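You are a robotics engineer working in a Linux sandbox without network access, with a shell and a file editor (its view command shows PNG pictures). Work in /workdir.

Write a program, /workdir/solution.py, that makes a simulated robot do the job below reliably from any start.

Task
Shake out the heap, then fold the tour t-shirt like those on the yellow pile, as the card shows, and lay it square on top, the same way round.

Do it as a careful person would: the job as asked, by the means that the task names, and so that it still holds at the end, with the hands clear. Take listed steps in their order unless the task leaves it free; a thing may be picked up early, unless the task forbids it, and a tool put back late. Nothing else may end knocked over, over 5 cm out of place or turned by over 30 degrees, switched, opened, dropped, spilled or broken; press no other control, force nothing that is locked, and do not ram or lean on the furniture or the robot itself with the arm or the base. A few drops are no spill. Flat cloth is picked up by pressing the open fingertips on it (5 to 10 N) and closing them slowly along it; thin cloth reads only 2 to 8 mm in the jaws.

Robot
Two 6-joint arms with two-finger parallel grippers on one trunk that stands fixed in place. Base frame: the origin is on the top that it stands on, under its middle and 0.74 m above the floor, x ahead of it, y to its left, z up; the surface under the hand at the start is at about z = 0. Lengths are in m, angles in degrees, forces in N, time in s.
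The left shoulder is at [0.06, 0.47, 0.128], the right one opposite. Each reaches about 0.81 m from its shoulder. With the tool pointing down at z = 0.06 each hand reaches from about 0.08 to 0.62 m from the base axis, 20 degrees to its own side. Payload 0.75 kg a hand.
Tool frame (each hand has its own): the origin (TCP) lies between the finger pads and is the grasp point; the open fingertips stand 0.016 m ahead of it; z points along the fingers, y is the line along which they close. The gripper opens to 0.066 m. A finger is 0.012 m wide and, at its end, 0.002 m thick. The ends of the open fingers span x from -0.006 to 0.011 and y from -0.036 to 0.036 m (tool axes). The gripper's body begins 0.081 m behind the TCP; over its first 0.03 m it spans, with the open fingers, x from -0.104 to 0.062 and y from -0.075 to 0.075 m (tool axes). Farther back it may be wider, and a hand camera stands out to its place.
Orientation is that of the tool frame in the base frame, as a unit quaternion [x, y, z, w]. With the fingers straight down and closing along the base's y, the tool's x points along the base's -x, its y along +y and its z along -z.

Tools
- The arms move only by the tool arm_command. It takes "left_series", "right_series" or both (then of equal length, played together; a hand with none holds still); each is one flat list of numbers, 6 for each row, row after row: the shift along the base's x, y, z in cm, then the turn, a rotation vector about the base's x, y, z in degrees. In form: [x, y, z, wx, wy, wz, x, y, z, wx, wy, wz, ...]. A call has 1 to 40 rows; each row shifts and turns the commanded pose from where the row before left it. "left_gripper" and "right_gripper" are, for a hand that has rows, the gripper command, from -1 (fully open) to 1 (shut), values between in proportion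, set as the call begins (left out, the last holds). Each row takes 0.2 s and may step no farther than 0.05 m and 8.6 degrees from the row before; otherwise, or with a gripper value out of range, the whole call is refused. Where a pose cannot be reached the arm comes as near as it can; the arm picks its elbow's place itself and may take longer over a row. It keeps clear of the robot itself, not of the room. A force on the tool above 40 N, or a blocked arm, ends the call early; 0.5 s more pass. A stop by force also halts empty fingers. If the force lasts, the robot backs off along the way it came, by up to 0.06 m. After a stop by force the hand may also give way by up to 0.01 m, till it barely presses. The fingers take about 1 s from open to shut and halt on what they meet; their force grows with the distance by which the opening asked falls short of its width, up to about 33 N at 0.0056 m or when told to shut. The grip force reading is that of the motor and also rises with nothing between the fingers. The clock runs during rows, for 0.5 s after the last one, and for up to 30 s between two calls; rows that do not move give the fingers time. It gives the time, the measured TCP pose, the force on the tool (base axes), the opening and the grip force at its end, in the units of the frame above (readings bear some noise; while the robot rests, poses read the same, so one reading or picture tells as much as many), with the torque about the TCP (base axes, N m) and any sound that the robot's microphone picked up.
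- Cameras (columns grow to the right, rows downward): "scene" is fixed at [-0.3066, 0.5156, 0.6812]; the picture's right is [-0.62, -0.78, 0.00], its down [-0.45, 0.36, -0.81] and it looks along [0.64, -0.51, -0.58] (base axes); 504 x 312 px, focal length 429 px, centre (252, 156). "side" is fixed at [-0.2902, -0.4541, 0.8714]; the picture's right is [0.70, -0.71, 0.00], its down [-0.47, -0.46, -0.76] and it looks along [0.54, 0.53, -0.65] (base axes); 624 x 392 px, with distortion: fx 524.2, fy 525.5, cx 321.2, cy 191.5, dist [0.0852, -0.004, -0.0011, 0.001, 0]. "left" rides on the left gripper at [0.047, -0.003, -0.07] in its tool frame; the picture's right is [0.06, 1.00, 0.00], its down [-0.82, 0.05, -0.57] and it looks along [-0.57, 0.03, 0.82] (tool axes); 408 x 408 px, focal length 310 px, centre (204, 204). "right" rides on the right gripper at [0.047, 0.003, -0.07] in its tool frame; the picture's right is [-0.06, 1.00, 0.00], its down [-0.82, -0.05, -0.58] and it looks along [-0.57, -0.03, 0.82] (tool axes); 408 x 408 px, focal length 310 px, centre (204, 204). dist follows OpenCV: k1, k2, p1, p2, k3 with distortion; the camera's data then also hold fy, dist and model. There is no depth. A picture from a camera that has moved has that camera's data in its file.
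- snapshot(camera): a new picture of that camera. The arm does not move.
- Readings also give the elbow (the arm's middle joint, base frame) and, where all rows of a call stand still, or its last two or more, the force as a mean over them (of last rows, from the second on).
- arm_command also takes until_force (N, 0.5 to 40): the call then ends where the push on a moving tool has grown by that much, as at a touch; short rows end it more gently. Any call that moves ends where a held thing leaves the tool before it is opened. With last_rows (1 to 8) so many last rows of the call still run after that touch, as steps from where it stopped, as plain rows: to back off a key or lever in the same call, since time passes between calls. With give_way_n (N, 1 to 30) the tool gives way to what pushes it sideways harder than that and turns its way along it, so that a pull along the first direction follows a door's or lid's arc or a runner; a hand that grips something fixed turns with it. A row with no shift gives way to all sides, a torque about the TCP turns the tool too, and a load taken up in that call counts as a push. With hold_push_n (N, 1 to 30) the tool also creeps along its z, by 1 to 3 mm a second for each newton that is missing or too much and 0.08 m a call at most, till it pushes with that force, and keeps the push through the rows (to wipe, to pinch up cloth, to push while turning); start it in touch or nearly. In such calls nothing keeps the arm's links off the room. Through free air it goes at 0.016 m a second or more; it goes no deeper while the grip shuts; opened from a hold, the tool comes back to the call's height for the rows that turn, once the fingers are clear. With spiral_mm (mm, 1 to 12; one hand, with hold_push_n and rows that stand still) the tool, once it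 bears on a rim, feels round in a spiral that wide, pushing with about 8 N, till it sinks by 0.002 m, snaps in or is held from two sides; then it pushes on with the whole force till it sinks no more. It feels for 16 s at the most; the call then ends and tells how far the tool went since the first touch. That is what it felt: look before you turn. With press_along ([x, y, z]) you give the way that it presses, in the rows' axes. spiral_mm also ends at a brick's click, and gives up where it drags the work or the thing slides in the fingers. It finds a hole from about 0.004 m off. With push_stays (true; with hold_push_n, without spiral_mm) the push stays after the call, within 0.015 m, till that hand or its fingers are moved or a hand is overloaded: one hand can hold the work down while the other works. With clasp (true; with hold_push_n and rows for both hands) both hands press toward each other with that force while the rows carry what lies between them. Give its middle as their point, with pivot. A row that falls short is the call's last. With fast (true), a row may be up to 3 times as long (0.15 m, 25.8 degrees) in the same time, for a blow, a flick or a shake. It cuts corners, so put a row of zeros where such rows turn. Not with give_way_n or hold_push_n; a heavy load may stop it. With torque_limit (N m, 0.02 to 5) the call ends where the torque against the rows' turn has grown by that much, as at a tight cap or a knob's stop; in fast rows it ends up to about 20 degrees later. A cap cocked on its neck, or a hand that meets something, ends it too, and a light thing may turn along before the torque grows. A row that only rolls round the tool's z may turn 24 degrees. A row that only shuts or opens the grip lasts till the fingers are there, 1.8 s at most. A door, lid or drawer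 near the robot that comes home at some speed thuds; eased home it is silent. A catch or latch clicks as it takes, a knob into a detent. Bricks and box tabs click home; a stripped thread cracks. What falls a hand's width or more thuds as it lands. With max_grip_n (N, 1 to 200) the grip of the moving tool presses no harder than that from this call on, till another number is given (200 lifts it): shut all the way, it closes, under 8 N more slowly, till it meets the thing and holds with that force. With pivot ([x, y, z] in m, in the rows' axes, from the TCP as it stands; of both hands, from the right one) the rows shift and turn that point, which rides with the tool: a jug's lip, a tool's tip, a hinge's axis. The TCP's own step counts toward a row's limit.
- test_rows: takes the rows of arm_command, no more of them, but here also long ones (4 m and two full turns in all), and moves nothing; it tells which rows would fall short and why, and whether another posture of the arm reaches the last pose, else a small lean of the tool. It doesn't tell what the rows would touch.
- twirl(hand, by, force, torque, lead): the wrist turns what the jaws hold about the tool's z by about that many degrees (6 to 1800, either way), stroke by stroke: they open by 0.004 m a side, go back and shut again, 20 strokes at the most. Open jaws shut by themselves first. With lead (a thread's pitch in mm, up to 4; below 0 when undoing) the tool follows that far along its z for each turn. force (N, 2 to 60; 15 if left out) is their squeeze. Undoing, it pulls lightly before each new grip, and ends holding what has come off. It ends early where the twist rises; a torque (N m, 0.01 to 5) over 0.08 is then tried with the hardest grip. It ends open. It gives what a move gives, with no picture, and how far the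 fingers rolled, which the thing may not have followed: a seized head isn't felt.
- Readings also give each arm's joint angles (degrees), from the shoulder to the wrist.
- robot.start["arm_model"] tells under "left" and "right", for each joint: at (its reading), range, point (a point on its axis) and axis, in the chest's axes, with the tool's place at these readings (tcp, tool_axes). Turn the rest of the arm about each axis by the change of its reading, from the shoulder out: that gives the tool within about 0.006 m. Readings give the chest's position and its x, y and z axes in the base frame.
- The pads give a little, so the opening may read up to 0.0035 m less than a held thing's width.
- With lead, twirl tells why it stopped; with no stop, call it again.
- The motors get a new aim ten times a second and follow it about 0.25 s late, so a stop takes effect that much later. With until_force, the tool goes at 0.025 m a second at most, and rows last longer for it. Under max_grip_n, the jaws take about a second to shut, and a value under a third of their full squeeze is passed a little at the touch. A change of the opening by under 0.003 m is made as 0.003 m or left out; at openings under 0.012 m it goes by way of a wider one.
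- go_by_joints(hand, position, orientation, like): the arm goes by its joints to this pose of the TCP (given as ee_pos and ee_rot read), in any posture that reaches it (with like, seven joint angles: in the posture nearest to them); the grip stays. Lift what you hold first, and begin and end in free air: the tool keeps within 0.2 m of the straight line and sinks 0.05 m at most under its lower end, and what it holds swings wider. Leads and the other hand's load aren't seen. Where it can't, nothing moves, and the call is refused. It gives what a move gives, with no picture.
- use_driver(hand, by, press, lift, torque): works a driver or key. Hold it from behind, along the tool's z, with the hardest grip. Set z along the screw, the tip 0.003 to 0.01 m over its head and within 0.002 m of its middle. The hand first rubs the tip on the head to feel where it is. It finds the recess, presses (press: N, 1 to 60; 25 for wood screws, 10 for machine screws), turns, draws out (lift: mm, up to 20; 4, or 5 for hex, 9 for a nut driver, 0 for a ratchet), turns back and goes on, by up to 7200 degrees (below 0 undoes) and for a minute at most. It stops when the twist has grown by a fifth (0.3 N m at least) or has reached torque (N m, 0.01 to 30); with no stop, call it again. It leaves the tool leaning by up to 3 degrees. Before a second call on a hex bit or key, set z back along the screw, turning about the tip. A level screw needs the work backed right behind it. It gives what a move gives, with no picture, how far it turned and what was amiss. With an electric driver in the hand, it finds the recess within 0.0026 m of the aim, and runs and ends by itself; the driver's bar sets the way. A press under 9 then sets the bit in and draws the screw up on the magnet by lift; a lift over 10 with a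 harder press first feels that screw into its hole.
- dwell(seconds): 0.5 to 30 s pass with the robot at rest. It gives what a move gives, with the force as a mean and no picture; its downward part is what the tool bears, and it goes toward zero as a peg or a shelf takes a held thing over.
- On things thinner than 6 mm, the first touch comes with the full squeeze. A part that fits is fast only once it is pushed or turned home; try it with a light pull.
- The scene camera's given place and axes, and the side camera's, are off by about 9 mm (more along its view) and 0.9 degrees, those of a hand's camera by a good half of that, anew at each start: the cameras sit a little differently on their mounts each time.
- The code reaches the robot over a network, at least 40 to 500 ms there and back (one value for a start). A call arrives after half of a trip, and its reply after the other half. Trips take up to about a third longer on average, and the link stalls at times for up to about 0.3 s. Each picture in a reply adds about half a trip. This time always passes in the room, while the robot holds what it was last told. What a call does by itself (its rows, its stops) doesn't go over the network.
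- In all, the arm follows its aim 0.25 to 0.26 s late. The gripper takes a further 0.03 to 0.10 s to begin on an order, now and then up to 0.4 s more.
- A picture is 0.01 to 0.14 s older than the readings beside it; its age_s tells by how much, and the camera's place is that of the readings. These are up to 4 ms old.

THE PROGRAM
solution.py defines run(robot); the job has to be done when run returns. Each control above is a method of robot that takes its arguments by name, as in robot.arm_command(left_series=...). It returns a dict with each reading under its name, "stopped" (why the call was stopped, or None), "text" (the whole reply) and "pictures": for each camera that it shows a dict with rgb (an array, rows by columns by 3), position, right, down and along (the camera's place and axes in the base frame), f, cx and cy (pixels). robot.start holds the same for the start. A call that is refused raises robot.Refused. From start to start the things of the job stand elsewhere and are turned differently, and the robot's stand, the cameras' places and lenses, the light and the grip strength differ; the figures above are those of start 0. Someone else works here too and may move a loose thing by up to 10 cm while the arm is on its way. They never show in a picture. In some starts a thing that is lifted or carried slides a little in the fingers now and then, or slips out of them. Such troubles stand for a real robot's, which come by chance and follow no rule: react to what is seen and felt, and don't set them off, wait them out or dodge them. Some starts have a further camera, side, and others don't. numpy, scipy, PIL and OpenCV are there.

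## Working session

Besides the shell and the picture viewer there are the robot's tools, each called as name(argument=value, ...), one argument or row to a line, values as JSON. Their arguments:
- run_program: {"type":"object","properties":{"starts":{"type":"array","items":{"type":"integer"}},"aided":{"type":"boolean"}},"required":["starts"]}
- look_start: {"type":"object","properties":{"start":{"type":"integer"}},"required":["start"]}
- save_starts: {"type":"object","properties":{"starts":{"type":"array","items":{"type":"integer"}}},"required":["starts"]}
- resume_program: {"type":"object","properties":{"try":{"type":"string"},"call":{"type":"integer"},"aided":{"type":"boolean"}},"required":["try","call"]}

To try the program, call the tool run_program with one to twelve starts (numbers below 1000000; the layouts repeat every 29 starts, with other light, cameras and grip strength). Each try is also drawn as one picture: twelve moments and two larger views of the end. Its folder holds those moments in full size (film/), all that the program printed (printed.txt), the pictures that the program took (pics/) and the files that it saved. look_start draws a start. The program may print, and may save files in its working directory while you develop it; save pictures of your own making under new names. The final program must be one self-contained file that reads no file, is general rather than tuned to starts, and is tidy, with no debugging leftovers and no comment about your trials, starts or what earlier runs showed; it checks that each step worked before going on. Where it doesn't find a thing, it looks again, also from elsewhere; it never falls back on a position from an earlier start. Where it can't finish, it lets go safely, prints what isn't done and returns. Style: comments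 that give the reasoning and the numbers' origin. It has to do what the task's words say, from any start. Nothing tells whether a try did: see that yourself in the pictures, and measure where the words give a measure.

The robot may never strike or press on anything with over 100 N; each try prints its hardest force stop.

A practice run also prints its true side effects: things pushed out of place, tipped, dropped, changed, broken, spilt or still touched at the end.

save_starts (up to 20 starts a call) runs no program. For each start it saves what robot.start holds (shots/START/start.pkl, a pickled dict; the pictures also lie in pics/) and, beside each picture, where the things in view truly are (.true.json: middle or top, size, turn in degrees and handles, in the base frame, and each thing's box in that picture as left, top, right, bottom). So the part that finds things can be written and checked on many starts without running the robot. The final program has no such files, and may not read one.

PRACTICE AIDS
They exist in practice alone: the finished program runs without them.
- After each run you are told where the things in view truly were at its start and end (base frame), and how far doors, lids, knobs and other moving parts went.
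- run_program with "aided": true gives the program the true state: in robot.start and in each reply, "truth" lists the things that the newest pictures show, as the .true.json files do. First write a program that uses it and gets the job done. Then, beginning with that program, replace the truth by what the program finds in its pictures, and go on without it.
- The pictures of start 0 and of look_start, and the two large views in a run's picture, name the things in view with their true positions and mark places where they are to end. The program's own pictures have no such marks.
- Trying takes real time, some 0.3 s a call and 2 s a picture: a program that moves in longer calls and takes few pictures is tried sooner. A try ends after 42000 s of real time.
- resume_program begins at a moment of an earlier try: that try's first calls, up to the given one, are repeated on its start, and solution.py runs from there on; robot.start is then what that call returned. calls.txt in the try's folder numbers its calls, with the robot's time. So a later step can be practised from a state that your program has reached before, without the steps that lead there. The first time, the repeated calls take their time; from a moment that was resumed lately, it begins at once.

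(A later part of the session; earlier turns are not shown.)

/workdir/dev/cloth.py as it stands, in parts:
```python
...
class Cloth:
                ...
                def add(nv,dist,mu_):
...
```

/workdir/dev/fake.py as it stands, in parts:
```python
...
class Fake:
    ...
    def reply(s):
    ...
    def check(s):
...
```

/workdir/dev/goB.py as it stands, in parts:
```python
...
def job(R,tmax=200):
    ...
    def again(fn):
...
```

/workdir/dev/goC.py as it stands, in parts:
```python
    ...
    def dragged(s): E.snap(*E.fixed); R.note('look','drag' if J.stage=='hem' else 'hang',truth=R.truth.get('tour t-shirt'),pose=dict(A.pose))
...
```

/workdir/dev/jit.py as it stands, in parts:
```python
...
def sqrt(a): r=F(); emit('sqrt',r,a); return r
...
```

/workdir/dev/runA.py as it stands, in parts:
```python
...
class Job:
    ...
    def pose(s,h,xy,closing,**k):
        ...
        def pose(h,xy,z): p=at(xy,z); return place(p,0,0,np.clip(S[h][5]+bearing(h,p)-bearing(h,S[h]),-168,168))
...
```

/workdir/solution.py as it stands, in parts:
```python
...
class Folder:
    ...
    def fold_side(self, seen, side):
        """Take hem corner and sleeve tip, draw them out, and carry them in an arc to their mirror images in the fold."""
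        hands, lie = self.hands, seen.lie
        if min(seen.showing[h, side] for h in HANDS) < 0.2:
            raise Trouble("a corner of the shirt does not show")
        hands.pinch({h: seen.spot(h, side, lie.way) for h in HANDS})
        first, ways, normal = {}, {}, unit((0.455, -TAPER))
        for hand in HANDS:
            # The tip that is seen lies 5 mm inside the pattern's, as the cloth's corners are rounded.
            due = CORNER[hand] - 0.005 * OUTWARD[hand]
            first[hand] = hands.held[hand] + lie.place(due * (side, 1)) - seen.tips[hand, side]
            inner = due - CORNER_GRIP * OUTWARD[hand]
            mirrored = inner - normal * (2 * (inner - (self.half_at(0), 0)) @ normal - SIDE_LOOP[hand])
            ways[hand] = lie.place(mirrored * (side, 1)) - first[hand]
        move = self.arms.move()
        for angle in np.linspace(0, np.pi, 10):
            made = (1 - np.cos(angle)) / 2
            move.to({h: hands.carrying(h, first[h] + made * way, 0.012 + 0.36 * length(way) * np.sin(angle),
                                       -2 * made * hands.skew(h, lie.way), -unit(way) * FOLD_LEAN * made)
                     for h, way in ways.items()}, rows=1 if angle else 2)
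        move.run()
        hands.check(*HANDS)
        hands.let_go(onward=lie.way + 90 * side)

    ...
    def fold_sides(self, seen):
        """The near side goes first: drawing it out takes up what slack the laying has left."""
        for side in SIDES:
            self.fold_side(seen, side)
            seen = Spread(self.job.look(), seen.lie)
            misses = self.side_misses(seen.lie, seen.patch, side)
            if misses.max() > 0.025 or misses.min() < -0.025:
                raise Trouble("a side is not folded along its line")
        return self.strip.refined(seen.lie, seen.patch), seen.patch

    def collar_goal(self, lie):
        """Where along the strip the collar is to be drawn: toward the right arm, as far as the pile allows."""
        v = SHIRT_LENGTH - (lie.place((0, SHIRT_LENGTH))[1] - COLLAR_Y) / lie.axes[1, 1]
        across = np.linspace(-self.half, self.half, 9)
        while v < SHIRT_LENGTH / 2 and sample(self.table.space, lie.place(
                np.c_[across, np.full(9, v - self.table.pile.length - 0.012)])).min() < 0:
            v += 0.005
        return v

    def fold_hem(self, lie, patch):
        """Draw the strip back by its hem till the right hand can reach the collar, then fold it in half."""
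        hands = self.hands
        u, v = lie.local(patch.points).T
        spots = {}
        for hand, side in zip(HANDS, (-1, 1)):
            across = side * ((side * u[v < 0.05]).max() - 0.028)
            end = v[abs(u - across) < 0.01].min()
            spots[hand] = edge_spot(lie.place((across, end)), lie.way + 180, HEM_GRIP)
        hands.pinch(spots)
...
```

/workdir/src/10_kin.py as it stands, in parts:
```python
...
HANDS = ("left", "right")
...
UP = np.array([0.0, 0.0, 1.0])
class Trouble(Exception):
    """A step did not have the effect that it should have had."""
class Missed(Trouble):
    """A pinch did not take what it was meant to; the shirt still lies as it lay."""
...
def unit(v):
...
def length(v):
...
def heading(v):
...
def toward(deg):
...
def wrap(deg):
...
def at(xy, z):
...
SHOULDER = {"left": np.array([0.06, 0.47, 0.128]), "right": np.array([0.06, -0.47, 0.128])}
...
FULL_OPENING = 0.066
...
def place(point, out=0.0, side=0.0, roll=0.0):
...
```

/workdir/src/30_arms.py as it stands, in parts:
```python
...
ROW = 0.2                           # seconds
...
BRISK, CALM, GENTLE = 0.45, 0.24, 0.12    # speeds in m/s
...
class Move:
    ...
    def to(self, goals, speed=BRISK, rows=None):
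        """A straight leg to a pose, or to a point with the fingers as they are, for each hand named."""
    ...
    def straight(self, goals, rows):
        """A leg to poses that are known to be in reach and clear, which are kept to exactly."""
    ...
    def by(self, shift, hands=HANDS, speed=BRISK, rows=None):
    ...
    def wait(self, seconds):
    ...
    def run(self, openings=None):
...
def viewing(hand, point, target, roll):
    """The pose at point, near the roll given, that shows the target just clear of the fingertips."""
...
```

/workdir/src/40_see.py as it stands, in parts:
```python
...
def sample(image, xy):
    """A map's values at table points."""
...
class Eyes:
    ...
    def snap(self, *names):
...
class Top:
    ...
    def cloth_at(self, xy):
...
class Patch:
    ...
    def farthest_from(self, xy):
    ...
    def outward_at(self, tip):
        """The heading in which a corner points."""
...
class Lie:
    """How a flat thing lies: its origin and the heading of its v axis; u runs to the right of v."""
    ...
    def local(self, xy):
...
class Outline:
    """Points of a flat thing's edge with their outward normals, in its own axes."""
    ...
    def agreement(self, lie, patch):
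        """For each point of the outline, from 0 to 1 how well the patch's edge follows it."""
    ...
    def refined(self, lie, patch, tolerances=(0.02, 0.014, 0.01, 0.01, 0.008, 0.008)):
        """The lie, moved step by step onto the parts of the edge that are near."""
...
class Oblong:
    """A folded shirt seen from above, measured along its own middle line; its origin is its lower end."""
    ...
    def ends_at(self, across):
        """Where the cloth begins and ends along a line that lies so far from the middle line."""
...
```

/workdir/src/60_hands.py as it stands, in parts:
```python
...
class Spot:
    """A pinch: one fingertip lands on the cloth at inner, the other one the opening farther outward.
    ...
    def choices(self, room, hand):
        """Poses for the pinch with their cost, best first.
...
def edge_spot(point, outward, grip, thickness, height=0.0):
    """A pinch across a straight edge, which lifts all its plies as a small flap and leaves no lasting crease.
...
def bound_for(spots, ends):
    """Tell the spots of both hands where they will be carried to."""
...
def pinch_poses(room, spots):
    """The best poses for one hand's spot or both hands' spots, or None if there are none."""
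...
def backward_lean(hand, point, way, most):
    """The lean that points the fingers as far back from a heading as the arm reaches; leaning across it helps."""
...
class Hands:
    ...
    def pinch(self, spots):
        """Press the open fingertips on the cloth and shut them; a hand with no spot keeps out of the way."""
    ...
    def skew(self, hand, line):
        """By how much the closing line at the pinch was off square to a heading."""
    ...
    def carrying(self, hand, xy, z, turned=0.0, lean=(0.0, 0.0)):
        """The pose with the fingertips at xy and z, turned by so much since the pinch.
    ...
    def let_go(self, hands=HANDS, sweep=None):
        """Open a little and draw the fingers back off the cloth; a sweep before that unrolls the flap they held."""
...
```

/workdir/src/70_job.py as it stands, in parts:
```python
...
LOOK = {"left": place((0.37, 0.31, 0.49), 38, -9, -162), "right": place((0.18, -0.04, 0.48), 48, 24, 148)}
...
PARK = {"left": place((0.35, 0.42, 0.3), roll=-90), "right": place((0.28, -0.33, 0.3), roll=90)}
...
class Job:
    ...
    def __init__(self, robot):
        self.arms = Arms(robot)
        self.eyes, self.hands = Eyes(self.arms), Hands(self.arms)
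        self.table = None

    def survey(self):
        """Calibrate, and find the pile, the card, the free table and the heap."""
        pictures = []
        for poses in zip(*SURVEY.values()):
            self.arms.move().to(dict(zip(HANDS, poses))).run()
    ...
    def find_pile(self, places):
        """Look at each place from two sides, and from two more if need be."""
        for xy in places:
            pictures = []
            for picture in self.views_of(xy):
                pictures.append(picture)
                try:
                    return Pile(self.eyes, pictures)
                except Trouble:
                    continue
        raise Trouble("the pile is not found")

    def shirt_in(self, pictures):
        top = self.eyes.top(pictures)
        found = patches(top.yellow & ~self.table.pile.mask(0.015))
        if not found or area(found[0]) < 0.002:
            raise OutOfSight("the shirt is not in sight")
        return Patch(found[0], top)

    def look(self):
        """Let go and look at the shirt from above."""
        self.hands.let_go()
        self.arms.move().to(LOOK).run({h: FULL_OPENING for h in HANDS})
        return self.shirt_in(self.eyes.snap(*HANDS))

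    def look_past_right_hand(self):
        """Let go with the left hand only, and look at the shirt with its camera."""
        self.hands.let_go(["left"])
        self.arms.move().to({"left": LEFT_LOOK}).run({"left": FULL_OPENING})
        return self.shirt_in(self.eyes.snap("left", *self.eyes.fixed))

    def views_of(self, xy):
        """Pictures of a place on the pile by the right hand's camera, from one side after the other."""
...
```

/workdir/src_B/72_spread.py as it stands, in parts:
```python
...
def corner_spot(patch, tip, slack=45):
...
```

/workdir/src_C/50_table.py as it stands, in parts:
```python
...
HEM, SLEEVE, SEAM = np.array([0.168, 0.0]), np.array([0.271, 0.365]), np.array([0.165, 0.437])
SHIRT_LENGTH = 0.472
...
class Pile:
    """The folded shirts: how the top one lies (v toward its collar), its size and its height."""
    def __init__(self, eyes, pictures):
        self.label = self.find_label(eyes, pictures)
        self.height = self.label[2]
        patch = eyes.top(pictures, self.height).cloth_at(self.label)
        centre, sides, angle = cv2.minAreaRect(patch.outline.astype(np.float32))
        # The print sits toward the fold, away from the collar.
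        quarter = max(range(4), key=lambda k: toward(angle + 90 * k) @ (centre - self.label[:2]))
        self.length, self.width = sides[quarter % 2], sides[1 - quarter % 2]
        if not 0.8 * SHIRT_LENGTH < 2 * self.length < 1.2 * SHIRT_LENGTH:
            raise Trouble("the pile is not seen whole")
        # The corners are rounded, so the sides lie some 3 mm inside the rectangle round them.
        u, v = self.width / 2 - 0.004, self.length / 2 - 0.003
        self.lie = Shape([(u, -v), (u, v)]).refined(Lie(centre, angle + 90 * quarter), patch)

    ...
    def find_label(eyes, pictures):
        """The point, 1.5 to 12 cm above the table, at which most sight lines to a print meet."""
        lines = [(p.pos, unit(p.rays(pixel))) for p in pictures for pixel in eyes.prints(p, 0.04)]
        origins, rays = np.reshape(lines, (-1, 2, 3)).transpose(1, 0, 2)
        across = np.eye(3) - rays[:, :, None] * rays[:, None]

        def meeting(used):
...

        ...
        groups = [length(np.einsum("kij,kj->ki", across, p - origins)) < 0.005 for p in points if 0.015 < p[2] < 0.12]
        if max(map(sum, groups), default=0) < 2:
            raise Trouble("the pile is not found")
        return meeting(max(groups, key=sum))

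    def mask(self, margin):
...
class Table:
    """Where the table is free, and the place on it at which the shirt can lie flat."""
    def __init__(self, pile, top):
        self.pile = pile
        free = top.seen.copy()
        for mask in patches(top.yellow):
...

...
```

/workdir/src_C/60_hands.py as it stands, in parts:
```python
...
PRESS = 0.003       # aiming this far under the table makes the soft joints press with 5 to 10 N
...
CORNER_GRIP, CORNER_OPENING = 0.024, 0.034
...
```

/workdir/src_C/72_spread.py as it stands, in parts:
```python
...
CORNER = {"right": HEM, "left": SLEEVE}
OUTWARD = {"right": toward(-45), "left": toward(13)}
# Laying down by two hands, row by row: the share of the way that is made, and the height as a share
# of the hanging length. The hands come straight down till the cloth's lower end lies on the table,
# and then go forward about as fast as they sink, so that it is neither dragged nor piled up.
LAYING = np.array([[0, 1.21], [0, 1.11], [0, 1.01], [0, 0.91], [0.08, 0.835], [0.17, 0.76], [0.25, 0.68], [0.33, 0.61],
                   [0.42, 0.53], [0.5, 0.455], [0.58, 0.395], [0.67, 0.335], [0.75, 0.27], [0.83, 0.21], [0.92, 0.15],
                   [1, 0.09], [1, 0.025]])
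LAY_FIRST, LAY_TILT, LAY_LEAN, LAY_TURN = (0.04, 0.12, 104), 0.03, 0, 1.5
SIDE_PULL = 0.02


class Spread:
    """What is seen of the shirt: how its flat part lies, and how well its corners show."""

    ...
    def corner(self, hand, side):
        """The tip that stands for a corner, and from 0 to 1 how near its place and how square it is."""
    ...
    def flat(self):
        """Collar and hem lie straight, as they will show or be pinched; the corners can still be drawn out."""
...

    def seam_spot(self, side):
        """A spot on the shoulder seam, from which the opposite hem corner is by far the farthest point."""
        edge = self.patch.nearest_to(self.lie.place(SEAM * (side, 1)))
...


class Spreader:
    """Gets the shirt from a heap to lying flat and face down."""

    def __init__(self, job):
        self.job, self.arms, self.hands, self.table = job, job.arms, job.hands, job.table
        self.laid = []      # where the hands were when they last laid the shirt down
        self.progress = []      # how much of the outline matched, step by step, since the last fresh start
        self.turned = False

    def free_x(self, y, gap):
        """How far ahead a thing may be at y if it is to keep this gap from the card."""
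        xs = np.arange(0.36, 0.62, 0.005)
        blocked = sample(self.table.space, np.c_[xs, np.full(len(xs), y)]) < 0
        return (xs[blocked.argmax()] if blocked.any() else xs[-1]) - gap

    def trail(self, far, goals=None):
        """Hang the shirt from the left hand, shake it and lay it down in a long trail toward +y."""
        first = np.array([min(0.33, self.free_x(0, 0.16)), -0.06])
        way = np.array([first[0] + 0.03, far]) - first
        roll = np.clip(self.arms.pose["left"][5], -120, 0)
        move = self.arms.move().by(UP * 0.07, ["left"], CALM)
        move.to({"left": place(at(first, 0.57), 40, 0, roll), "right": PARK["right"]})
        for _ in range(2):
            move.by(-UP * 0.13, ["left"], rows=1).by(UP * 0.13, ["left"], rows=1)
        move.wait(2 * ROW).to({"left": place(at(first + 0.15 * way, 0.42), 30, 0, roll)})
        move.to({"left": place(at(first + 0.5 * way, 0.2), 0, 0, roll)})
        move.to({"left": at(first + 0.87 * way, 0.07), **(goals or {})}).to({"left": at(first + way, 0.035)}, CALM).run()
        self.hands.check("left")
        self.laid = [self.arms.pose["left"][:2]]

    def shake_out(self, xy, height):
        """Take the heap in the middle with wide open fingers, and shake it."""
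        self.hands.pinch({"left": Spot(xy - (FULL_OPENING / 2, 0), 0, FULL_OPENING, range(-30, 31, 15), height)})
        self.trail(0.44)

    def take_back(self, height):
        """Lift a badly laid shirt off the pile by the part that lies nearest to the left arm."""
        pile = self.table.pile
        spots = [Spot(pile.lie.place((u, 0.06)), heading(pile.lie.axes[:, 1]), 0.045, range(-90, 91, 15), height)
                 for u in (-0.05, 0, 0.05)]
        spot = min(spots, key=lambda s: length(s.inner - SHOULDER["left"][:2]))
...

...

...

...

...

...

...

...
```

```bash
cd /workdir/dev; cat ex.py lib.py r3.py r14.py r15.py; python3 rl.py 010
```

```text
"""Experiment helpers on the stand-in."""
from fake import *
from cloth import quick
import traceback,multiprocessing as mp
Calibration.fit=lambda s,P:(0,0)
def flatness(c):
    """rms and max miss of the sheet from its best rigid flat place; face (+1 print up)"""
    x=c.x.astype(float); best=None
    for up in (1,-1):
        u=c.uv*[up,1]; w=np.ones(c.N)
        for _ in range(8):
            mu,mx=np.average(u,0,w),np.average(x[:,:2],0,w); H=((u-mu)*w[:,None]).T@(x[:,:2]-mx); a=np.degrees(np.arctan2(H[0,1]-H[1,0],H[0,0]+H[1,1]))
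            L=Lie(mx-rz(a)[:2,:2]@mu,a+90); d=length(L.place(u)-x[:,:2]); w=1/(1+(d/.01)**2)
        if best is None or w.sum()>best[0]: best=(w.sum(),(d>.015).mean(),d.max(),up,L)
    return best[1:]
def shot(F,txt,size=230):
    im=quick(F.c,centre=(.27,.15,0),sc=size*1.35,size=size); cv2.putText(im,txt,(2,12),0,.42,(255,255,255),1); return im
def fastjob(F,cls=None):
    """A job with the table known without a survey."""
    J=(cls or Job)(F); J.eyes.wood={k:np.log((122*F.cast[k][1]+6)/(80*F.cast[k][2]+6)) for k in F.cast}
    p=Pile.__new__(Pile); p.lie=Lie(F.pile[0],F.pile[1]+90); p.width,p.length,p.height=.205,.23,.04; p.label=at(p.lie.place((0,-.032)),.04)
    T=Top.__new__(Top); T.yellow=np.zeros(MAP_SHAPE,bool); x,y=GRID[...,0],GRID[...,1]; q=(GRID-F.card[0])@rz(F.card[1])[:2,:2]
    T.seen=(x>-.08)&(x<.72)&(y<.55)&(length(GRID)>.047)&(length(GRID-[.06,.47])>.1)&~((abs(q[...,0])<.21)&(q[...,1]>-.0965))
    J.table=Table(p,T); J.arms.room=J.table.room; return J
def pool(fn,args,cols,size=230,out='a'):
    def show(r): mont([i for o in r for i in o],'/workdir/view/%s.jpg'%out,cols,size)
    with mp.Pool(2,maxtasksperchild=4) as p: r=p.map(fn,args,1)
    show(r); return r
import copy
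def freeze(F,J):
    c=F.c; memo={id(c):c,id(F.st):F.st,id(F.woodtex):F.woodtex,id(J.table):J.table,id(J.arms.room):J.arms.room,id(F.start):F.start}
    return copy.deepcopy((F,J),memo),c.x.copy(),c.V.np.copy(),c.BOX.np.copy(),c.PR.np.copy()
def thaw(S):
    (F,J),x,v,b,p=S; (F,J),*_=freeze(F,J); F.c.x[:]=x; F.c.V.np[:]=v; F.c.BOX.np[:]=b; F.c.PR.np[:]=p; F.c.nb=0; return F,J
def params(F,rng):
    F.c.PR.np[:5]=9.81*rng.uniform(.012,.018)**3,rng.uniform(.35,.7),rng.uniform(.35,.8),np.exp(rng.uniform(np.log(.4),np.log(5))),rng.uniform(.015,.06)
OUT={'H':-45,'S':13}
def key(lie,kind,side,inset):
    uv=(HEM if kind=='H' else SLEEVE)-toward(OUT[kind])*inset; d=toward(OUT[kind])*[side,1]
    return lie.place(uv*[side,1]),heading(lie.axes@d)
def es(fn,x0,sig,gens,pop,reps,tag):
    """fn((x,seed)) -> cost"""
    rng=np.random.default_rng(1); x=np.array(x0,float); s=np.array(sig,float); s0=s.copy()
    with mp.Pool(2) as p:
        for g in range(gens):
            Z=rng.normal(size=(pop//2,len(x))); Z=np.vstack([Z,-Z,0*Z[:1]]); X=x+Z*s
            C=np.reshape(p.map(fn,[(y,g*reps+r) for y in X for r in range(reps)],reps),(len(X),reps)).mean(1); k=np.argsort(C)[:pop//3]; w=np.log(len(k)+.5)-np.log(np.arange(1,len(k)+1)); w/=w.sum()
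            x=x+(w@Z[k])*s; s=np.maximum(s*np.sqrt(.8+.2*(w@Z[k]**2)),.25*s0)
            print(g,'mean %.3f med %.3f best %.3f'%(C[-1],np.median(C),C.min()),x.round(3).tolist(),flush=True)
import os
os.environ.setdefault('OPENBLAS_NUM_THREADS','1')
import glob,pickle,json,sys,time
for _f in sorted(glob.glob('/workdir/src/[1-8]*.py')): exec(compile(open(_f).read(),_f,'exec'))
np.set_printoptions(precision=3,suppress=True,linewidth=220)
sys.path.insert(0,'/workdir/dev')
from m import mont
exec(open('/workdir/dev/logged.py').read())
# r3.py round "[starts]" : fold stages with lies and spots
from rl import *
def tipsof(sp):
    if 'xy' in sp: d=toward(sp['closing'])*sp['opening']/2; return sp['xy']-d,sp['xy']+d
    if 'tips' in sp: return sp['tips']
    return sp['inner'],sp['inner']+toward(sp['outward'])*sp['opening']
def stages(n,r):
    G=L(n,r); C=Calibration(['left','right','scene','side']); out=[]; P=[]; sp=None
    for k,t,w,a,rep in G:
        if k=='note' and a[0]=='cal': C.errors=rep['errors']; wood=rep['wood']
        if k=='arm_command': P=[]
        if k=='snapshot': P.append(C.correct(Picture(a['camera'],rep['pictures'][a['camera']])))
        if k=='note' and a[0]=='look': out.append(dict(stage=a[1],t=t,P=list(P),tr=rep.get('truth'),wood=wood))
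        if k=='note' and a[0] in('spread','lie') and out: out[-1]['lie']=Lie(*rep['lie']); out[-1]['rep']=rep
        if k=='note' and a[0]=='spots' and out: out[-1].setdefault('spots',rep['spots']); sp=rep['spots']
        if k=='note' and a[0]=='pinch' and out and 'spots' in out[-1] and out[-1]['spots'] is sp and 'xy' not in list(sp.values())[0]:
            for h in sp:
                p=rep['pose'][h]; R=axes_of(h,p); c=p[:3]+R@[.002,0,TIP]; sp[h]['tips']=[(c+k*R[:,1]*sp[h]['opening']/2)[:2] for k in(-1,1)]
    return out
def draw(n,s,z=.005,k=1):
    T=Top([(p,yellowness(p.rgb)-s['wood'][p.name]) for p in s['P'] if p.name in HANDS],z); im=cv2.resize(T.rgb[...,::-1].clip(0,255).astype(np.uint8),None,fx=k,fy=k,interpolation=cv2.INTER_CUBIC); q=lambda p:tuple(((map_cell(p)+.5)*k-.5).round().astype(int).tolist())
    if 'lie' in s: cv2.line(im,q(s['lie'].place((-.1,0))),q(s['lie'].place((.1,0))),(255,255,255)); cv2.line(im,q(s['lie'].origin),q(s['lie'].place((0,.472 if s['stage']!='hem' else -.23))),(255,255,255))
    for sp in s.get('spots',{}).values(): a,b=tipsof(sp); cv2.line(im,q(a),q(b),(0,200,0),2)
    if s['tr'] and 'own_corners' in s['tr']:
        for i,c in enumerate(s['tr']['own_corners']+[s['tr']['neck']]): cv2.circle(im,q(c),2,[(0,0,255),(255,0,255),(255,0,0),(255,255,0),(255,255,255)][i],-1)
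    im=(im[70*k:400*k,90*k:470*k] if s['stage']!='end' else im[220*k:430*k,350*k:592*k]).copy(); cv2.putText(im,'%d %s t%.0f'%(n,s['stage'],s['t']),(3,14),0,.5,(255,255,255),1); return im
if __name__=='__main__':
    rows=[]
    for n in eval(sys.argv[2]):
        S=stages(n,sys.argv[1]); i=[j for j,s in enumerate(S) if s['stage']!='spread']
        if i: rows.append([draw(n,s,.045 if s['stage']=='end' else .005) for s in S[i[0]-1:][:6]])
    k=max(map(len,rows)); mont([i for r in rows for i in (r+[r[0]*0]*k)[:k]],'/workdir/view/a.jpg',k,min(330,int(2000/k*330/380)))
# r14.py round "[starts]" : why keep / flat were refused
from r5 import *
def table(n,r):
    G=L(n,r); p=[e[4] for e in G if e[0]=='note' and e[3][0]=='pile'][0]
    P=Pile.__new__(Pile); P.lie=Lie(p['origin'],p['way']); P.width,P.length,P.height=p['size']; T=Table.__new__(Table); T.pile=P; T.space=p['space'].astype(np.float32); T.layout=Lie(*p['layout'])
    card=(T.space<0)&~P.mask(.02)&(GRID[...,0]>.4)&(abs(GRID[...,1])<.4); foot=GRID[::4,::4][card[::4,::4]]
    T.room=Room([at(q+(.34*z,0),z) for z in np.arange(0,.28,.018) for q in foot]+[at(q,P.height) for q in GRID[::4,::4][P.mask(0)[::4,::4]]]); return T
def patch_of(s,T,names=HANDS):
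    top=Top([(p,yellowness(p.rgb)-s['wood'][p.name]) for p in s['P'] if p.name in names],.003); return Patch(patches(top.yellow&~T.pile.mask(.015))[0],top)
if __name__=='__main__':
  for n in eval(sys.argv[2]):
    T=table(n,sys.argv[1])
    for s in stages(n,sys.argv[1]):
        if s['stage']=='keep' and s['rep']['rec'] and 'spots' not in s:
            S=Spread(patch_of(s,T,('left','scene','side')))
            print(n,'keep t%.0f'%s['t'],*['side %d hem %s sleeve %s show %.2f ch %d |'%(k,S.lie.place(HEM*(k,1)),S.tips['left',k],S.showing['left',k],len(S.spot('left',k,heading(S.tips['left',k]-S.tips['right',k])).choices(T.room,'left'))) for k in(1,-1)])
        if s['stage']=='spread' and s['tr']['lies_open']>.85 and 'rep' in s:
            S=Spread(patch_of(s,T)); print(n,'flat t%.0f o%.2f up%d'%(s['t'],s['tr']['lies_open'],S.face_up),S.flat(),'area %.2f collar %.1f hem %.1f'%(area(S.patch.mask)/cv2.contourArea(SHIRT.corners.astype('f4')),1e3*S.miss_near((0,SHIRT_LENGTH),.13),1e3*S.miss_near((0,0),.1)),np.array(list(S.showing.values())).round(2),'way %.0f'%wrap(S.lie.way-T.layout.way))
# collar after the drag, by the fixed cameras; strips and bundles by Oblong
from r14 import *
r=sys.argv[1]
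for n in eval(sys.argv[2]):
    T=table(n,r); S=stages(n,r)
    for i,s in enumerate(S):
        if s['stage']=='side1':
            O=Oblong(patch_of(s,T),90); print(n,'strip len %.0f way %.1f'%(O.length*1e3,O.lie.way),(O.widths*1e3).round().astype(int),'pile %.0f %.0f'%(T.pile.width*1e3,T.pile.length*1e3)); neck=O.lie.local(s['tr']['neck'][:2]); strip=O
        if s['stage']=='hem':
            O=Oblong(patch_of(s,T),90); print(n,'bundle len %.0f way %.1f'%(O.length*1e3,O.lie.way),(O.widths*1e3).round().astype(int),(O.ends_at(-.062)*1e3).round(),(O.ends_at(.062)*1e3).round())
        if s['stage']=='drag':
            uv=strip.lie.local(strip.patch.edge); k=uv[:,1]>strip.length-.08; end=Outline(uv[k][::2],(strip.patch.normals@strip.lie.axes)[k][::2]); true=np.array(s['tr']['neck'][:2])
            g=Lie(strip.lie.place(strip.lie.local(true)*(0,1)-neck*(0,1)+(0,-.012)),strip.lie.way)
            for names in(('scene',),('side',),('scene','side')):
                p=patch_of(s,T,names); l=end.refined(g,p); print('   ',names,'err',(1e3*(l.local(true)-neck)).round(1),'u moved %.0f turn %.1f agree %.2f'%(1e3*g.local(true)[0]-1e3*neck[0],l.way-g.way,end.agreement(l,p).mean()))
== 0 wall 84 min sim 260: cal(1516,0.27) 22:P[l8.7] L[ 0.21] m0.17 tip 39:P[l2.2] 51:P[r2.2] L[keep 0.52] m0.43 L[ 0.52] m0.45 shoulder 75:P[l2.2] 87:P[r2.2] L[keep 0.48] m0.26 L[ 0.49] m0.26 tip 110:P[l3.1] 131:P[r3.4] L[keep 0.47] m0.37 L[ 0.47] m0.36 tip 155:P[l2.8] 167:P[r2.2] L[keep 0.53] m0.29^ L[ 0.53] m0.41^ tip 193:P[l2.2] 206:P[r3.7] L[keep 0.62] m0.36 L[ 0.62] m0.36 shoulder 230:P[l2.2] 242:P[r2.2] L[keep 0.53] m0.27 L[ 0.53] m0.24
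== 1 wall 61 min sim 212: cal(1602,0.27) 27:P[l8.5] L[ 0.25] m0.22 tip 45:P[l2.2] 58:P[r2.2] L[keep 0.51] m0.47 79:P[l1.9] L[ 0.88] m0.93^ side 103:P[l2.6 r2.6] L[ 0.96] m1.30 128:P[l2.6 r2.2] L[side- 0.69] m0.70 [-17, -5, -2, -5, -6] 148:P[l3.3 r1.9] L[side1 0.49] m0.26 [14, 11, 6, -4, -13] 166:P[l3.3 r3.0] L[drag 0.41] L[hem 0.28] size 251 off 27 190:P[l4.1 r3.3] L[hang 0.16] T(the print does not show on top) L[end 0.25]
== 2 wall 83 min sim 287: cal(1730,0.25) 24:P[l9.5] L[ 0.23] m0.26 tip 41:P[l4.0] 54:P[r2.2] L[keep 0.45] m0.45 L[ 0.45] m0.49 tip 78:P[l2.2] 99:P[r1.8] L[keep 0.35] m0.22 L[ 0.35] m0.24 tip 125:P[l1.8] 138:P[r2.5] L[keep 0.71] m0.35 L[ 0.71] m0.36 side 163:P[l2.5 r2.2] L[ 0.76] m0.73^ side 186:P[l2.5 r2.2] L[ 0.94] m1.09 211:P[l2.0 r2.7] L[side- 0.70] m0.70 [-12, -9, -1, -1, 1] 227:P[l2.7 r2.2] L[side1 0.48] m0.29 [4, 1, -3, -10, -14] 244:P[l3.2 r2.0] L[drag 0.39] L[hem 0.26] size 243 off 17 267:P[l3.5 r2.0] L[hang 0.14] T(the print does not show on top) L[end 0.20]
== 3 wall 65 min sim 254: cal(1758,0.31) 27:P[l9.7] L[ 0.24] m0.24 tip 45:P[l2.5] 58:P[r2.3] L[keep 0.56] m0.47 78:P[l2.3] L[ 0.89] m0.80^ side 103:P[l3.2 r0.0] T(the cloth is not held) L[ 0.90] m0.78^ side 116:P[l2.5 r2.2] L[ 0.93] m1.07 side 141:P[l2.7 r2.5] L[ 0.97] m1.10 side 166:P[l2.7 r2.2] L[ 0.97] m1.07 side 190:P[l2.9 r2.3] L[ 0.98] m1.05 215:P[l2.2 r2.3] L[side- 0.72] m0.77 [8, 3, -1, -6, -12] 233:P[l2.7 r2.7] L[side1 0.51] m0.23 [15, 10, 2, -11, -22] STOP(stopped in row 20 (left hand): the arm w) 249:P[l33.7 r33.7] T(a hand met something on its way to the c) L[ 0.51] m0.43
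== 5 wall 85 min sim 289: cal(1649,0.26) 26:P[l8.5] L[ 0.20] m0.21 tip 44:P[l2.2] 57:P[r2.2] L[keep 0.54] m0.29 L[ 0.53] m0.32 tip 84:P[l2.5] 97:P[r3.7] L[keep 0.55] m0.52 L[ 0.56] m0.50 shoulder 125:P[l2.5] 138:P[r2.2] L[keep 0.61] m0.29^ L[ 0.61] m0.31^ shoulder 166:P[l2.0] 184:P[r3.5] L[keep 0.65] m0.42 L[ 0.65] m0.43 shoulder 211:P[l2.5] 224:P[r3.7] L[keep 0.37] m0.32 L[ 0.37] m0.31 tip 255:P[l2.2] 269:P[r3.2] L[keep 0.52] m0.37 L[ 0.53] m0.25
== 6 wall 82 min sim 280: cal(1463,0.37) 26:P[l9.6] L[ 0.24] m0.28 tip 43:P[l2.6] 56:P[r2.9] L[keep 0.56] m0.52 L[ 0.56] m0.56 shoulder 84:P[l2.2] 96:P[r2.4] L[keep 0.54] m0.32 L[ 0.54] m0.28 tip 124:P[l2.2] 137:P[r2.9] L[keep 0.65] m0.39^ L[ 0.66] m0.55^ shoulder 164:P[l2.9] 177:P[r1.9] L[keep 0.58] m0.42 197:P[l2.2] L[ 0.83] m0.68^ side 223:P[l2.6 r1.9] L[ 0.82] m0.69^ shoulder 247:P[l2.2] 260:P[r2.2] L[keep 0.59] m0.27 L[ 0.59] m0.27
== 8 wall 69 min sim 217: cal(1568,0.31) 24:P[l9.7] L[ 0.21] m0.26 tip 42:P[l2.6] 54:P[r2.4] L[keep 0.56] m0.48 L[ 0.56] m0.50 shoulder 79:P[l2.6] 92:P[r2.2] L[keep 0.59] m0.47^ 111:P[l2.4] L[ 0.92] m1.00 134:P[l2.4 r2.4] L[side- 0.70] m0.66 [-13, -10, 0, 6, 5] 152:P[l2.6 r2.6] L[side1 0.48] m0.24 [16, 12, 7, -2, -6] 169:P[l1.7 r2.6] L[drag 0.40] L[hem 0.28] size 248 off 7 193:P[l4.4 r7.7] L[hang 0.09] [33.0, -15.0, 51.0, 35.0, 3.0] L[end 0.22]
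== 11 wall 74 min sim 265: cal(1549,0.29) 24:P[l8.0] L[ 0.27] m0.28 tip 40:P[l2.7] 53:P[r2.3] L[keep 0.70] m0.57 72:P[l2.7] L[ 0.91] m0.95^ side 95:P[l3.8 r2.3] L[ 0.90] m1.00 side 118:P[l2.3 r3.0] L[ 0.95] m1.17^ side 141:P[l2.3 r2.3] L[ 0.90] m0.80 side 169:P[l2.7 r1.5] L[ 0.98] m1.18 191:P[l2.3 r1.9] L[side- 0.75] m0.66 [-3, 8, 14, 16, 23] 208:P[l2.3 r1.9] L[side1 0.52] m0.18 [-8, -5, -1, 9, 13] 222:P[l2.7 r3.0] L[drag 0.44] L[hem 0.29] size 251 off 24 245:P[l3.0 r6.5] L[hang 0.10] [16.0, -17.0, 56.0, 22.0, -4.0] L[end 0.23]
== 18 wall 82 min sim 294: cal(1602,0.27) 24:P[l9.2] L[ 0.24] m0.25 tip 40:P[l3.2] 53:P[r2.2] L[keep 0.51] m0.56 73:P[l1.9] L[ 0.87] m0.99^ side 96:P[l1.5 r2.4] L[ 0.90] m0.90 side 120:P[l2.6 r2.0] L[ 0.95] m1.18 side 144:P[l3.1 r3.1] L[ 0.99] m1.21 168:P[l2.0 r2.6] L[side- 0.71] m0.72 [-10, 1, 3, 5, 4] 186:P[l2.9 r1.7] L[side1 0.50] m0.20 [-1, -5, -16, -25, -29] T(a side is not folded along its line) L[ 0.50] m0.38 tip 206:P[l3.7] 219:P[r2.4] L[keep 0.47] m0.37 L[ 0.48] m0.34 tip 244:P[l2.4] 257:P[r2.4] L[keep 0.59] m0.54 277:P[l2.0] L[ 0.84] m0.78^
== 21 wall 80 min sim 266: cal(1384,0.32) 24:P[l9.7] L[ 0.21] m0.24 tip 42:P[l2.7] 54:P[r2.3] L[keep 0.61] m0.51 L[ 0.62] m0.57 shoulder 78:P[l2.1] 91:P[r2.6] L[keep 0.62] m0.48^ L[ 0.62] m0.51^ side 122:P[l2.6 r2.3] L[ 0.95] m1.19 145:P[l2.5 r2.3] L[side- 0.70] m0.49 [-21, -12, -2, 3, 3] 162:P[l2.5 r2.5] L[side1 0.49] m0.27 [30, 25, 17, 6, -2] T(a side is not folded along its line) L[ 0.49] m0.44 tip 181:P[l2.7] 193:P[r1.8] L[keep 0.51] m0.36 L[ 0.51] m0.37 tip 218:P[l2.9] 230:P[r2.3] L[keep 0.66] m0.73 250:P[l2.3] L[ 0.94] m1.22^
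== 23 wall 78 min sim 281: cal(1650,0.33) 26:P[l9.5] L[ 0.21] m0.30 tip 43:P[l3.2] 56:P[r2.1] L[keep 0.66] m0.50 L[ 0.66] m0.55 shoulder 81:P[l2.1] 94:P[r1.5] L[keep 0.60] m0.35 L[ 0.60] m0.37 shoulder 119:P[l2.3] 132:P[r2.5] L[keep 0.59] m0.34 L[ 0.58] m0.35 shoulder 159:P[l2.9] 171:P[r1.7] L[keep 0.64] m0.47^ L[ 0.64] m0.50^ side 198:P[l2.7 r2.3] L[ 0.87] m0.77 side 221:P[l2.3 r2.5] L[ 0.95] m1.07 244:P[l2.3 r2.3] L[side- 0.74] m0.71 [4, 8, 7, 6, 2] 261:P[l2.5 r2.5] L[side1 0.49] m0.19 [15, 16, 12, 8, 5] STOP(stopped in row 16 (left hand): the arm w) 276:P[l34.0 r33.6] T(a hand met something on its way to the c) L[ 0.49] m0.44
== 28 wall 78 min sim 283: cal(1625,0.27) 22:P[l8.9] L[ 0.24] m0.32 tip 39:P[l3.0] 51:P[r3.0] L[keep 0.69] m0.64 70:P[l1.9] L[ 0.86] m0.79^ side 92:P[l1.6 r1.6] L[ 0.88] m0.91 side 114:P[l2.4 r2.2] L[ 0.93] m1.20 137:P[l1.6 r3.0] L[side- 0.70] m0.74 [-17, -2, 7, 15, 18] 153:P[l3.0 r2.4] L[side1 0.48] m0.19 [2, -1, -8, -10, -13] STOP(stopped in row 14 (left hand): the arm w) 167:P[l33.8 r34.0] T(a hand met something on its way to the c) L[ 0.48] m0.45 tip REACH 178:P[l3.5] 191:P[r0.0] T(the cloth is not held) L[ 0.45] m0.34 tip 201:P[l2.2] 213:P[r1.9] REACH L[keep 0.56] m0.42 L[ 0.57] m0.42 shoulder 237:P[l2.4] 249:P[r2.2] L[keep 0.62] m0.48^ 268:P[l2.4] L[ 0.91] m0.97
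```

```bash
cd /workdir/dev; python3 r6.py 010 "[0,28,21,11,8,18,3,1,2,5,6,23]"; ls /workdir/runs/010_start0 /workdir/runs/010_start0/*/ | head -40
```

```text
/workdir/runs/010_start0:
calls.txt
film.png
log.pkl
printed.txt
solution.pyls: cannot access '/workdir/runs/010_start0/*/': No such file or directory
```

View /workdir/view/a.jpg

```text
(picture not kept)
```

View /workdir/runs/010_start11/film.png

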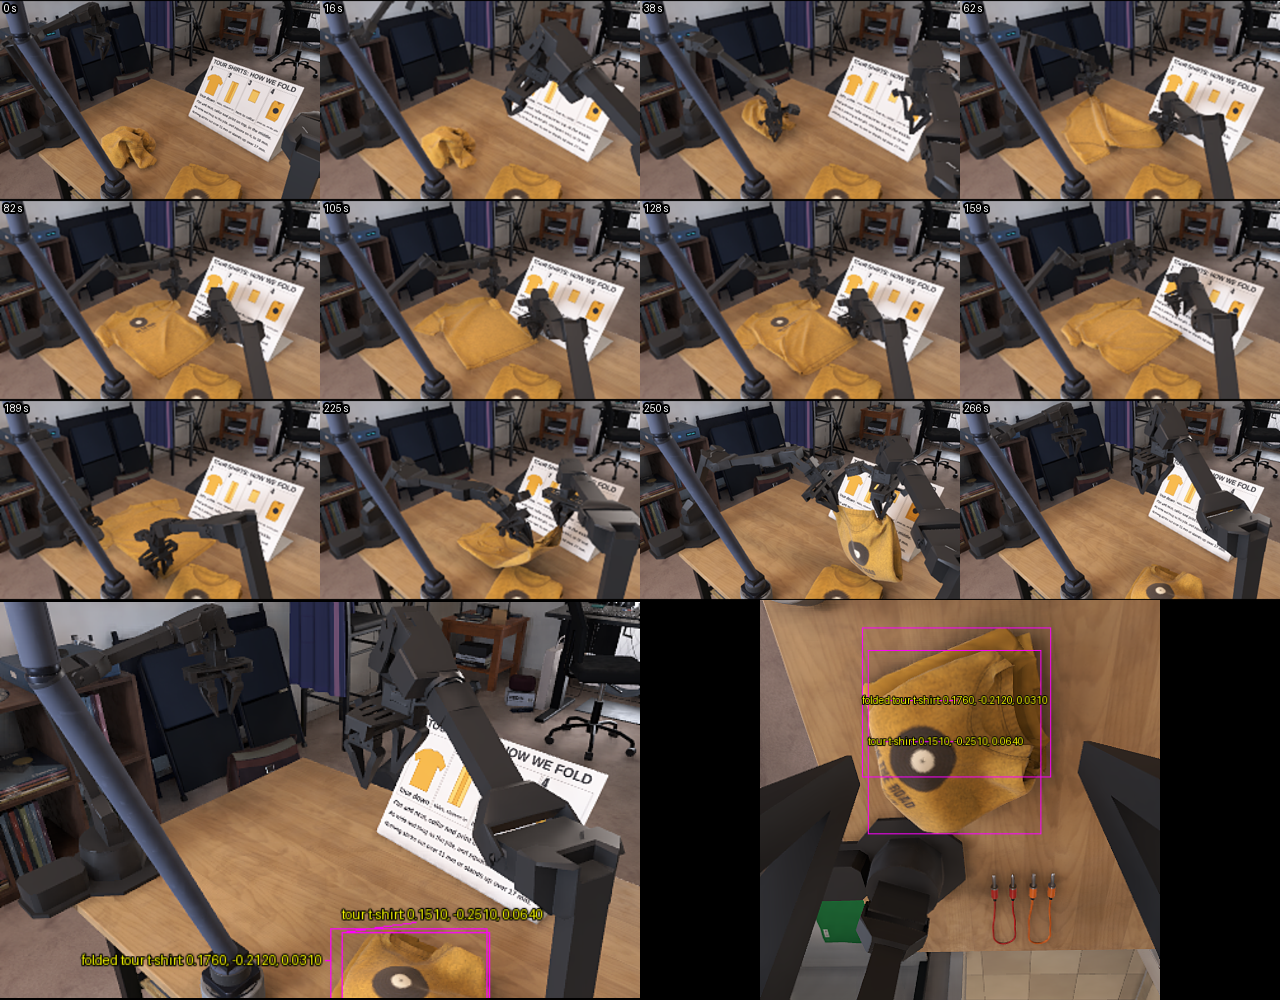

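```bash
cd /workdir/src && rm 76_run.py && python3 - <<'EOF'
import re
s=open('72_spread.py').read()
a=s.index('# Laying down by two hands'); b=s.index('class Spread:')
s=s[:a]+'''# Laying down by two hands, row by row: the share of the way that is made, and the height as a share
# of the hanging length. The hands come straight down till the cloth's lower end lies on the table,
# and then go forward about as fast as they sink, so that it is neither dragged nor piled up.
LAYING = np.array([[0, 1.16], [0, 1.065], [0, 0.97], [0, 0.87], [0, 0.775], [0.083, 0.715], [0.167, 0.655],
                   [0.25, 0.59], [0.333, 0.53], [0.417, 0.47], [0.5, 0.41], [0.583, 0.355], [0.667, 0.305],
                   [0.75, 0.25], [0.833, 0.195], [0.917, 0.145], [1, 0.09], [1, 0.025]])
DIAGONAL = length(SLEEVE + HEM * (1, -1))       # from a sleeve's tip to the opposite hem corner: no line is longer
TRAIL_VIEW = viewing("right", np.array([0.32, -0.14, 0.28]), np.array([0.33, 0.03, 0]), -35)


'''+s[b:]
a=s.index('\n    def seam_spot'); s=s[:a]+'''

class Spreader:
    """Gets the shirt from a heap to lying flat and face down.

    Whatever a hanging cloth is held by, a corner hangs lowest. So one hand finds the ends of a
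    diagonal; laid down by these the shirt shows a whole side, and laid down by that it is flat.
    """

    def __init__(self, job):
        self.job, self.arms, self.hands = job, job.arms, job.hands
        self.laid = []      # where the hands were when they last laid the shirt down
        self.progress = []      # how much of the outline matched, step by step, since the last diagonal
        self.turned = False

    def free_x(self, y, gap):
        """How far ahead a thing may be at y if it is to keep this gap from the card."""
        xs = np.arange(0.36, 0.62, 0.005)
        blocked = sample(self.job.table.space, np.c_[xs, np.full(len(xs), y)]) < 0
        return (xs[blocked.argmax()] if blocked.any() else xs[-1]) - gap

    def trail(self, hanging):
        """Hang the shirt from the left hand, shake it and lay it toward +y; returns a spot at its loose end."""
        first = np.array([min(0.33, self.free_x(0, 0.16)), -0.05])
        way = np.array([0.03, hanging + 0.06])      # longer than the cloth, which draws it straight
        roll = np.clip(self.arms.pose["left"][5], -120, 0)
        move = self.arms.move().by(UP * 0.07, ["left"], CALM)
        move.to({"left": place(at(first, 0.605), 40, 0, roll), "right": PARK["right"]})
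        for _ in range(2):
            move.by(-UP * 0.13, ["left"], rows=1).by(UP * 0.13, ["left"], rows=1)
        move.wait(2 * ROW).to({"left": place(at(first + 0.08 * way, hanging - 0.03), 30, 0, roll)})
        move.to({"left": place(at(first + 0.5 * way, hanging / 2), 0, 0, roll)})
        move.to({"left": at(first + 0.87 * way, 0.07), "right": TRAIL_VIEW})
        move.to({"left": at(first + way, 0.035)}, CALM).run()
        self.hands.check("left")
        self.laid = [self.arms.pose["left"][:2]]
        cloth = self.job.shirt_in(self.job.eyes.snap("right"))
        tip = cloth.farthest_from(self.laid[0])
        return corner_spot(tip, cloth.outward_at(tip))

    def shake_out(self, xy, height):
        """Take the heap in the middle with wide open fingers; held there, it hangs 0.4 m long at most."""
        self.hands.pinch({"left": Spot(xy - (FULL_OPENING / 2, 0), 0, FULL_OPENING, range(-30, 31, 15), height)})
        return self.trail(0.42)

    def take_back(self):
        """Lift a badly laid shirt off the pile by the part that lies nearest to the left arm."""
        pile = self.job.table.pile
        spots = [Spot(pile.lie.place((u, v)), pile.lie.way, 0.05, range(-90, 91, 15), pile.height + PRESS)
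                 for u in (-0.05, 0, 0.05) for v in (0.04, 0, -0.04)]
        self.hands.let_go()
        for spot in sorted(spots, key=lambda s: length(s.inner - SHOULDER["left"][:2])):
            if spot.choices(self.arms.room, "left"):
                self.hands.pinch({"left": spot})
                self.arms.move().by(UP * 0.35, ["left"], CALM).run()
                return self.trail(0.45)
        raise Trouble("the shirt on the pile is out of reach")

    def stretch(self, spot):
        """Go from one lowest corner to the next till the trail is a diagonal, and lay the shirt down by its ends."""
        for tries_left in (2, 1, 0):
            self.hands.let_go()
            self.hands.pinch({"left": spot})
            spot = self.trail(DIAGONAL - CORNER_GRIP)
            # Hems and cuffs curl, which takes some 3 cm off a trail.
            whole = length(spot.inner - self.laid[0]) > DIAGONAL - 2 * CORNER_GRIP - 0.036
            if (whole or not tries_left) and spot.choices(self.arms.room, "right"):
                self.hands.pinch({"right": spot})
                return self.lay_by_diagonal()

    def hang(self, span, depth, squared):
        """Hang the shirt, depth long, from both hands and shake it."""
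        hands = self.hands
        high, line = np.array([0.32, 0.11 if squared else 0.15]), hands.held["left"] - hands.held["right"]
        move = self.arms.move().by(UP * 0.07, speed=CALM)
        move.to(hands.pair((high + hands.held["right"] + line / 2) / 2, 88 + wrap(heading(line) - 88) / 3,
                           min(span, length(line)), 0.6 * depth, squared=squared))
        move.to(hands.pair(high, 88, span, 1.14 * depth, squared=squared))
        for _ in range(2):
            move.by(-UP * 0.1, rows=1).by(UP * 0.1, rows=1)
        move.wait(3 * ROW).run()
        hands.check(*HANDS)

    def lay(self, span, depth, first, last, squared):
        """Lay the hanging shirt down; first and last are the middle between the hands and their line's heading."""
        move = self.arms.move()
        for k, (made, height) in enumerate(LAYING):
            turned = min(made * (2.5 - 1.5 * made), 1)      # the line is straight before much cloth is down
            x, y, way = np.add(first, np.subtract(last, first) * (made, made, turned))
            # A sleeve sticks out farther than a hem corner, so the left hand is the higher one.
            tilt = 0.07 * min(height, 1) * squared
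            move.to(self.hands.pair(np.array([x, y]), way, span, height * depth, tilt, squared=squared),
                    rows=1 if k else 5)
        move.run()
        self.hands.check(*HANDS)
        self.laid = [self.arms.pose[h][:2] for h in HANDS]

    def lay_by_diagonal(self):
        """Laid down from a diagonal, the shirt shows the sleeve that is on the side of the held hem corner."""
        held = self.hands.held
        span = min(length(held["left"] - held["right"]) + 0.015, DIAGONAL - 2 * CORNER_GRIP)
        last = np.array([min(0.42, self.free_x(-0.05, 0.085)), -0.05]) + span / 2 * toward(82)
        self.hang(span, 0.33, 0)
        self.lay(span, 0.33, (0.16, 0.14, 78), (*last, 82), 0)
        self.progress = []
        # If it is the right hand that has the hem corner, it keeps it, and the left takes that sleeve.
        seen = Spread(self.job.look_past_right_hand())
        for side in (1, -1):
            spot = self.side_spots(seen, side)["left"]
            near = length(seen.lie.place(HEM * (side, 1)) - self.arms.pose["right"][:2]) < 0.14
            if seen.recognised and near and seen.showing["left", side] > 0.2 and spot.choices(self.arms.room, "left"):
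                self.progress.append(seen.matched)
                self.hands.pinch({"left": spot})
                return self.lay_by_side()
        self.laid = self.laid[:1]       # else it has a sleeve, and that is the tip to go on from

    def side_ends(self):
        """Where the fingertips are when the shirt has been laid out by its far side."""
        return {h: self.job.table.layout.place(CORNER[h] - CORNER_GRIP * OUTWARD[h]) for h in HANDS}

    def side_spots(self, seen, side):
        line = heading(seen.tips["left", side] - seen.tips["right", side])
        return bound_for({h: seen.spot(h, side, line) for h in HANDS}, self.side_ends())

    def lay_by_side(self):
        ends, held = self.side_ends(), self.hands.held
        line, depth = ends["left"] - ends["right"], SLEEVE[0] + HEM[0]
        span = min(length(held["left"] - held["right"]) + 0.02, length(line) + 0.006)
        self.hang(span, depth, 1)
        self.lay(span, depth, (0.04, 0.12, 104), (*(ends["right"] + line / 2), heading(line)), 1)
        self.hands.let_go(sweep=at(0.03 * toward(-15), 0))

    def by_a_side(self, seen):
        """Lay the shirt out again by the side whose corners show best, if one does."""
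        gains = [seen.matched - m for m in self.progress]
        if len(gains) > 3 and gains[-4] < 0.1:
            return False
        # The side that is held ends as side 1, so the shirt turns over when it is held by side -1.
        # That is wanted when the print is up, and worth a try when the last step gained nothing.
        stuck = bool(gains) and abs(gains[-1]) < 0.12 and not self.turned
        wanted = -1 if seen.face_up or stuck else 1
        worth = {s: seen.showing["right", s] * np.sqrt(seen.showing["left", s]) for s in (1, -1)}
        for side in sorted(worth, key=lambda s: -worth[s] * ((3 if stuck else 1.7) if s == wanted else 1)):
            spots = self.side_spots(seen, side)
            if worth[side] > 0.3 and pinch_poses(self.arms.room, spots):
                self.progress.append(seen.matched)
                self.turned = side < 0
                self.hands.pinch(spots)
                self.lay_by_side()
                return True
        return False

    def by_a_sleeve(self, seen):
        """From a sleeve's tip, the opposite hem corner hangs lowest."""
        for side in sorted((1, -1), key=lambda s: -seen.showing["left", s]):
            spot = seen.spot("left", side)
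            if seen.showing["left", side] > 0.5 and spot.choices(self.arms.room, "left"):
                self.stretch(spot)
                return True
        return False

    def by_a_tip(self, patch):
        """What lies farthest from where the shirt was last held is a corner."""
        held = np.linspace(self.laid[0], self.laid[-1], 20) if self.laid else [patch.centre]
        for tip in patch.edge[np.argsort(-cKDTree(held).query(patch.edge)[0])][::10]:
            spot = corner_spot(tip, patch.outward_at(tip))
            if spot.choices(self.arms.room, "left"):
                return self.stretch(spot)
        raise Trouble("the shirt is out of reach")

    def done(self, seen):
        return seen.flat() and not seen.face_up and abs(wrap(seen.lie.way - self.job.table.layout.way)) < 15

    def step(self, seen):
        """One step toward flat, by the shortest way that what is seen allows."""
        if not (seen.recognised and (self.by_a_side(seen) or self.by_a_sleeve(seen))):
            self.by_a_tip(seen.patch)
'''
open('72_spread.py','w').write(s)

s=open('70_job.py').read()
s=s.replace('''        self.table = None
''','''        self.table = None
        self.last_look = None, []       # the arms' reply at the last look, and its pictures

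    def seconds(self):
        return self.arms.reply["time_s"]
''')
s=s.replace('''    def shirt_in(self, pictures):
        top = self.eyes.top(pictures)
''','''    def check_pile(self):
        """If the pile's print has moved, someone has moved the pile: measure it again."""
        old = self.table.pile
        pictures, label = self.print_near(old.lie.origin)
        if label is None or abs(label[2] - old.height) > 0.008 or length(label - old.label) < 0.008:
            return
        # Where the shirt touches the pile they look like one, and only the print's shift is known.
        pile = Pile(self.eyes, pictures)
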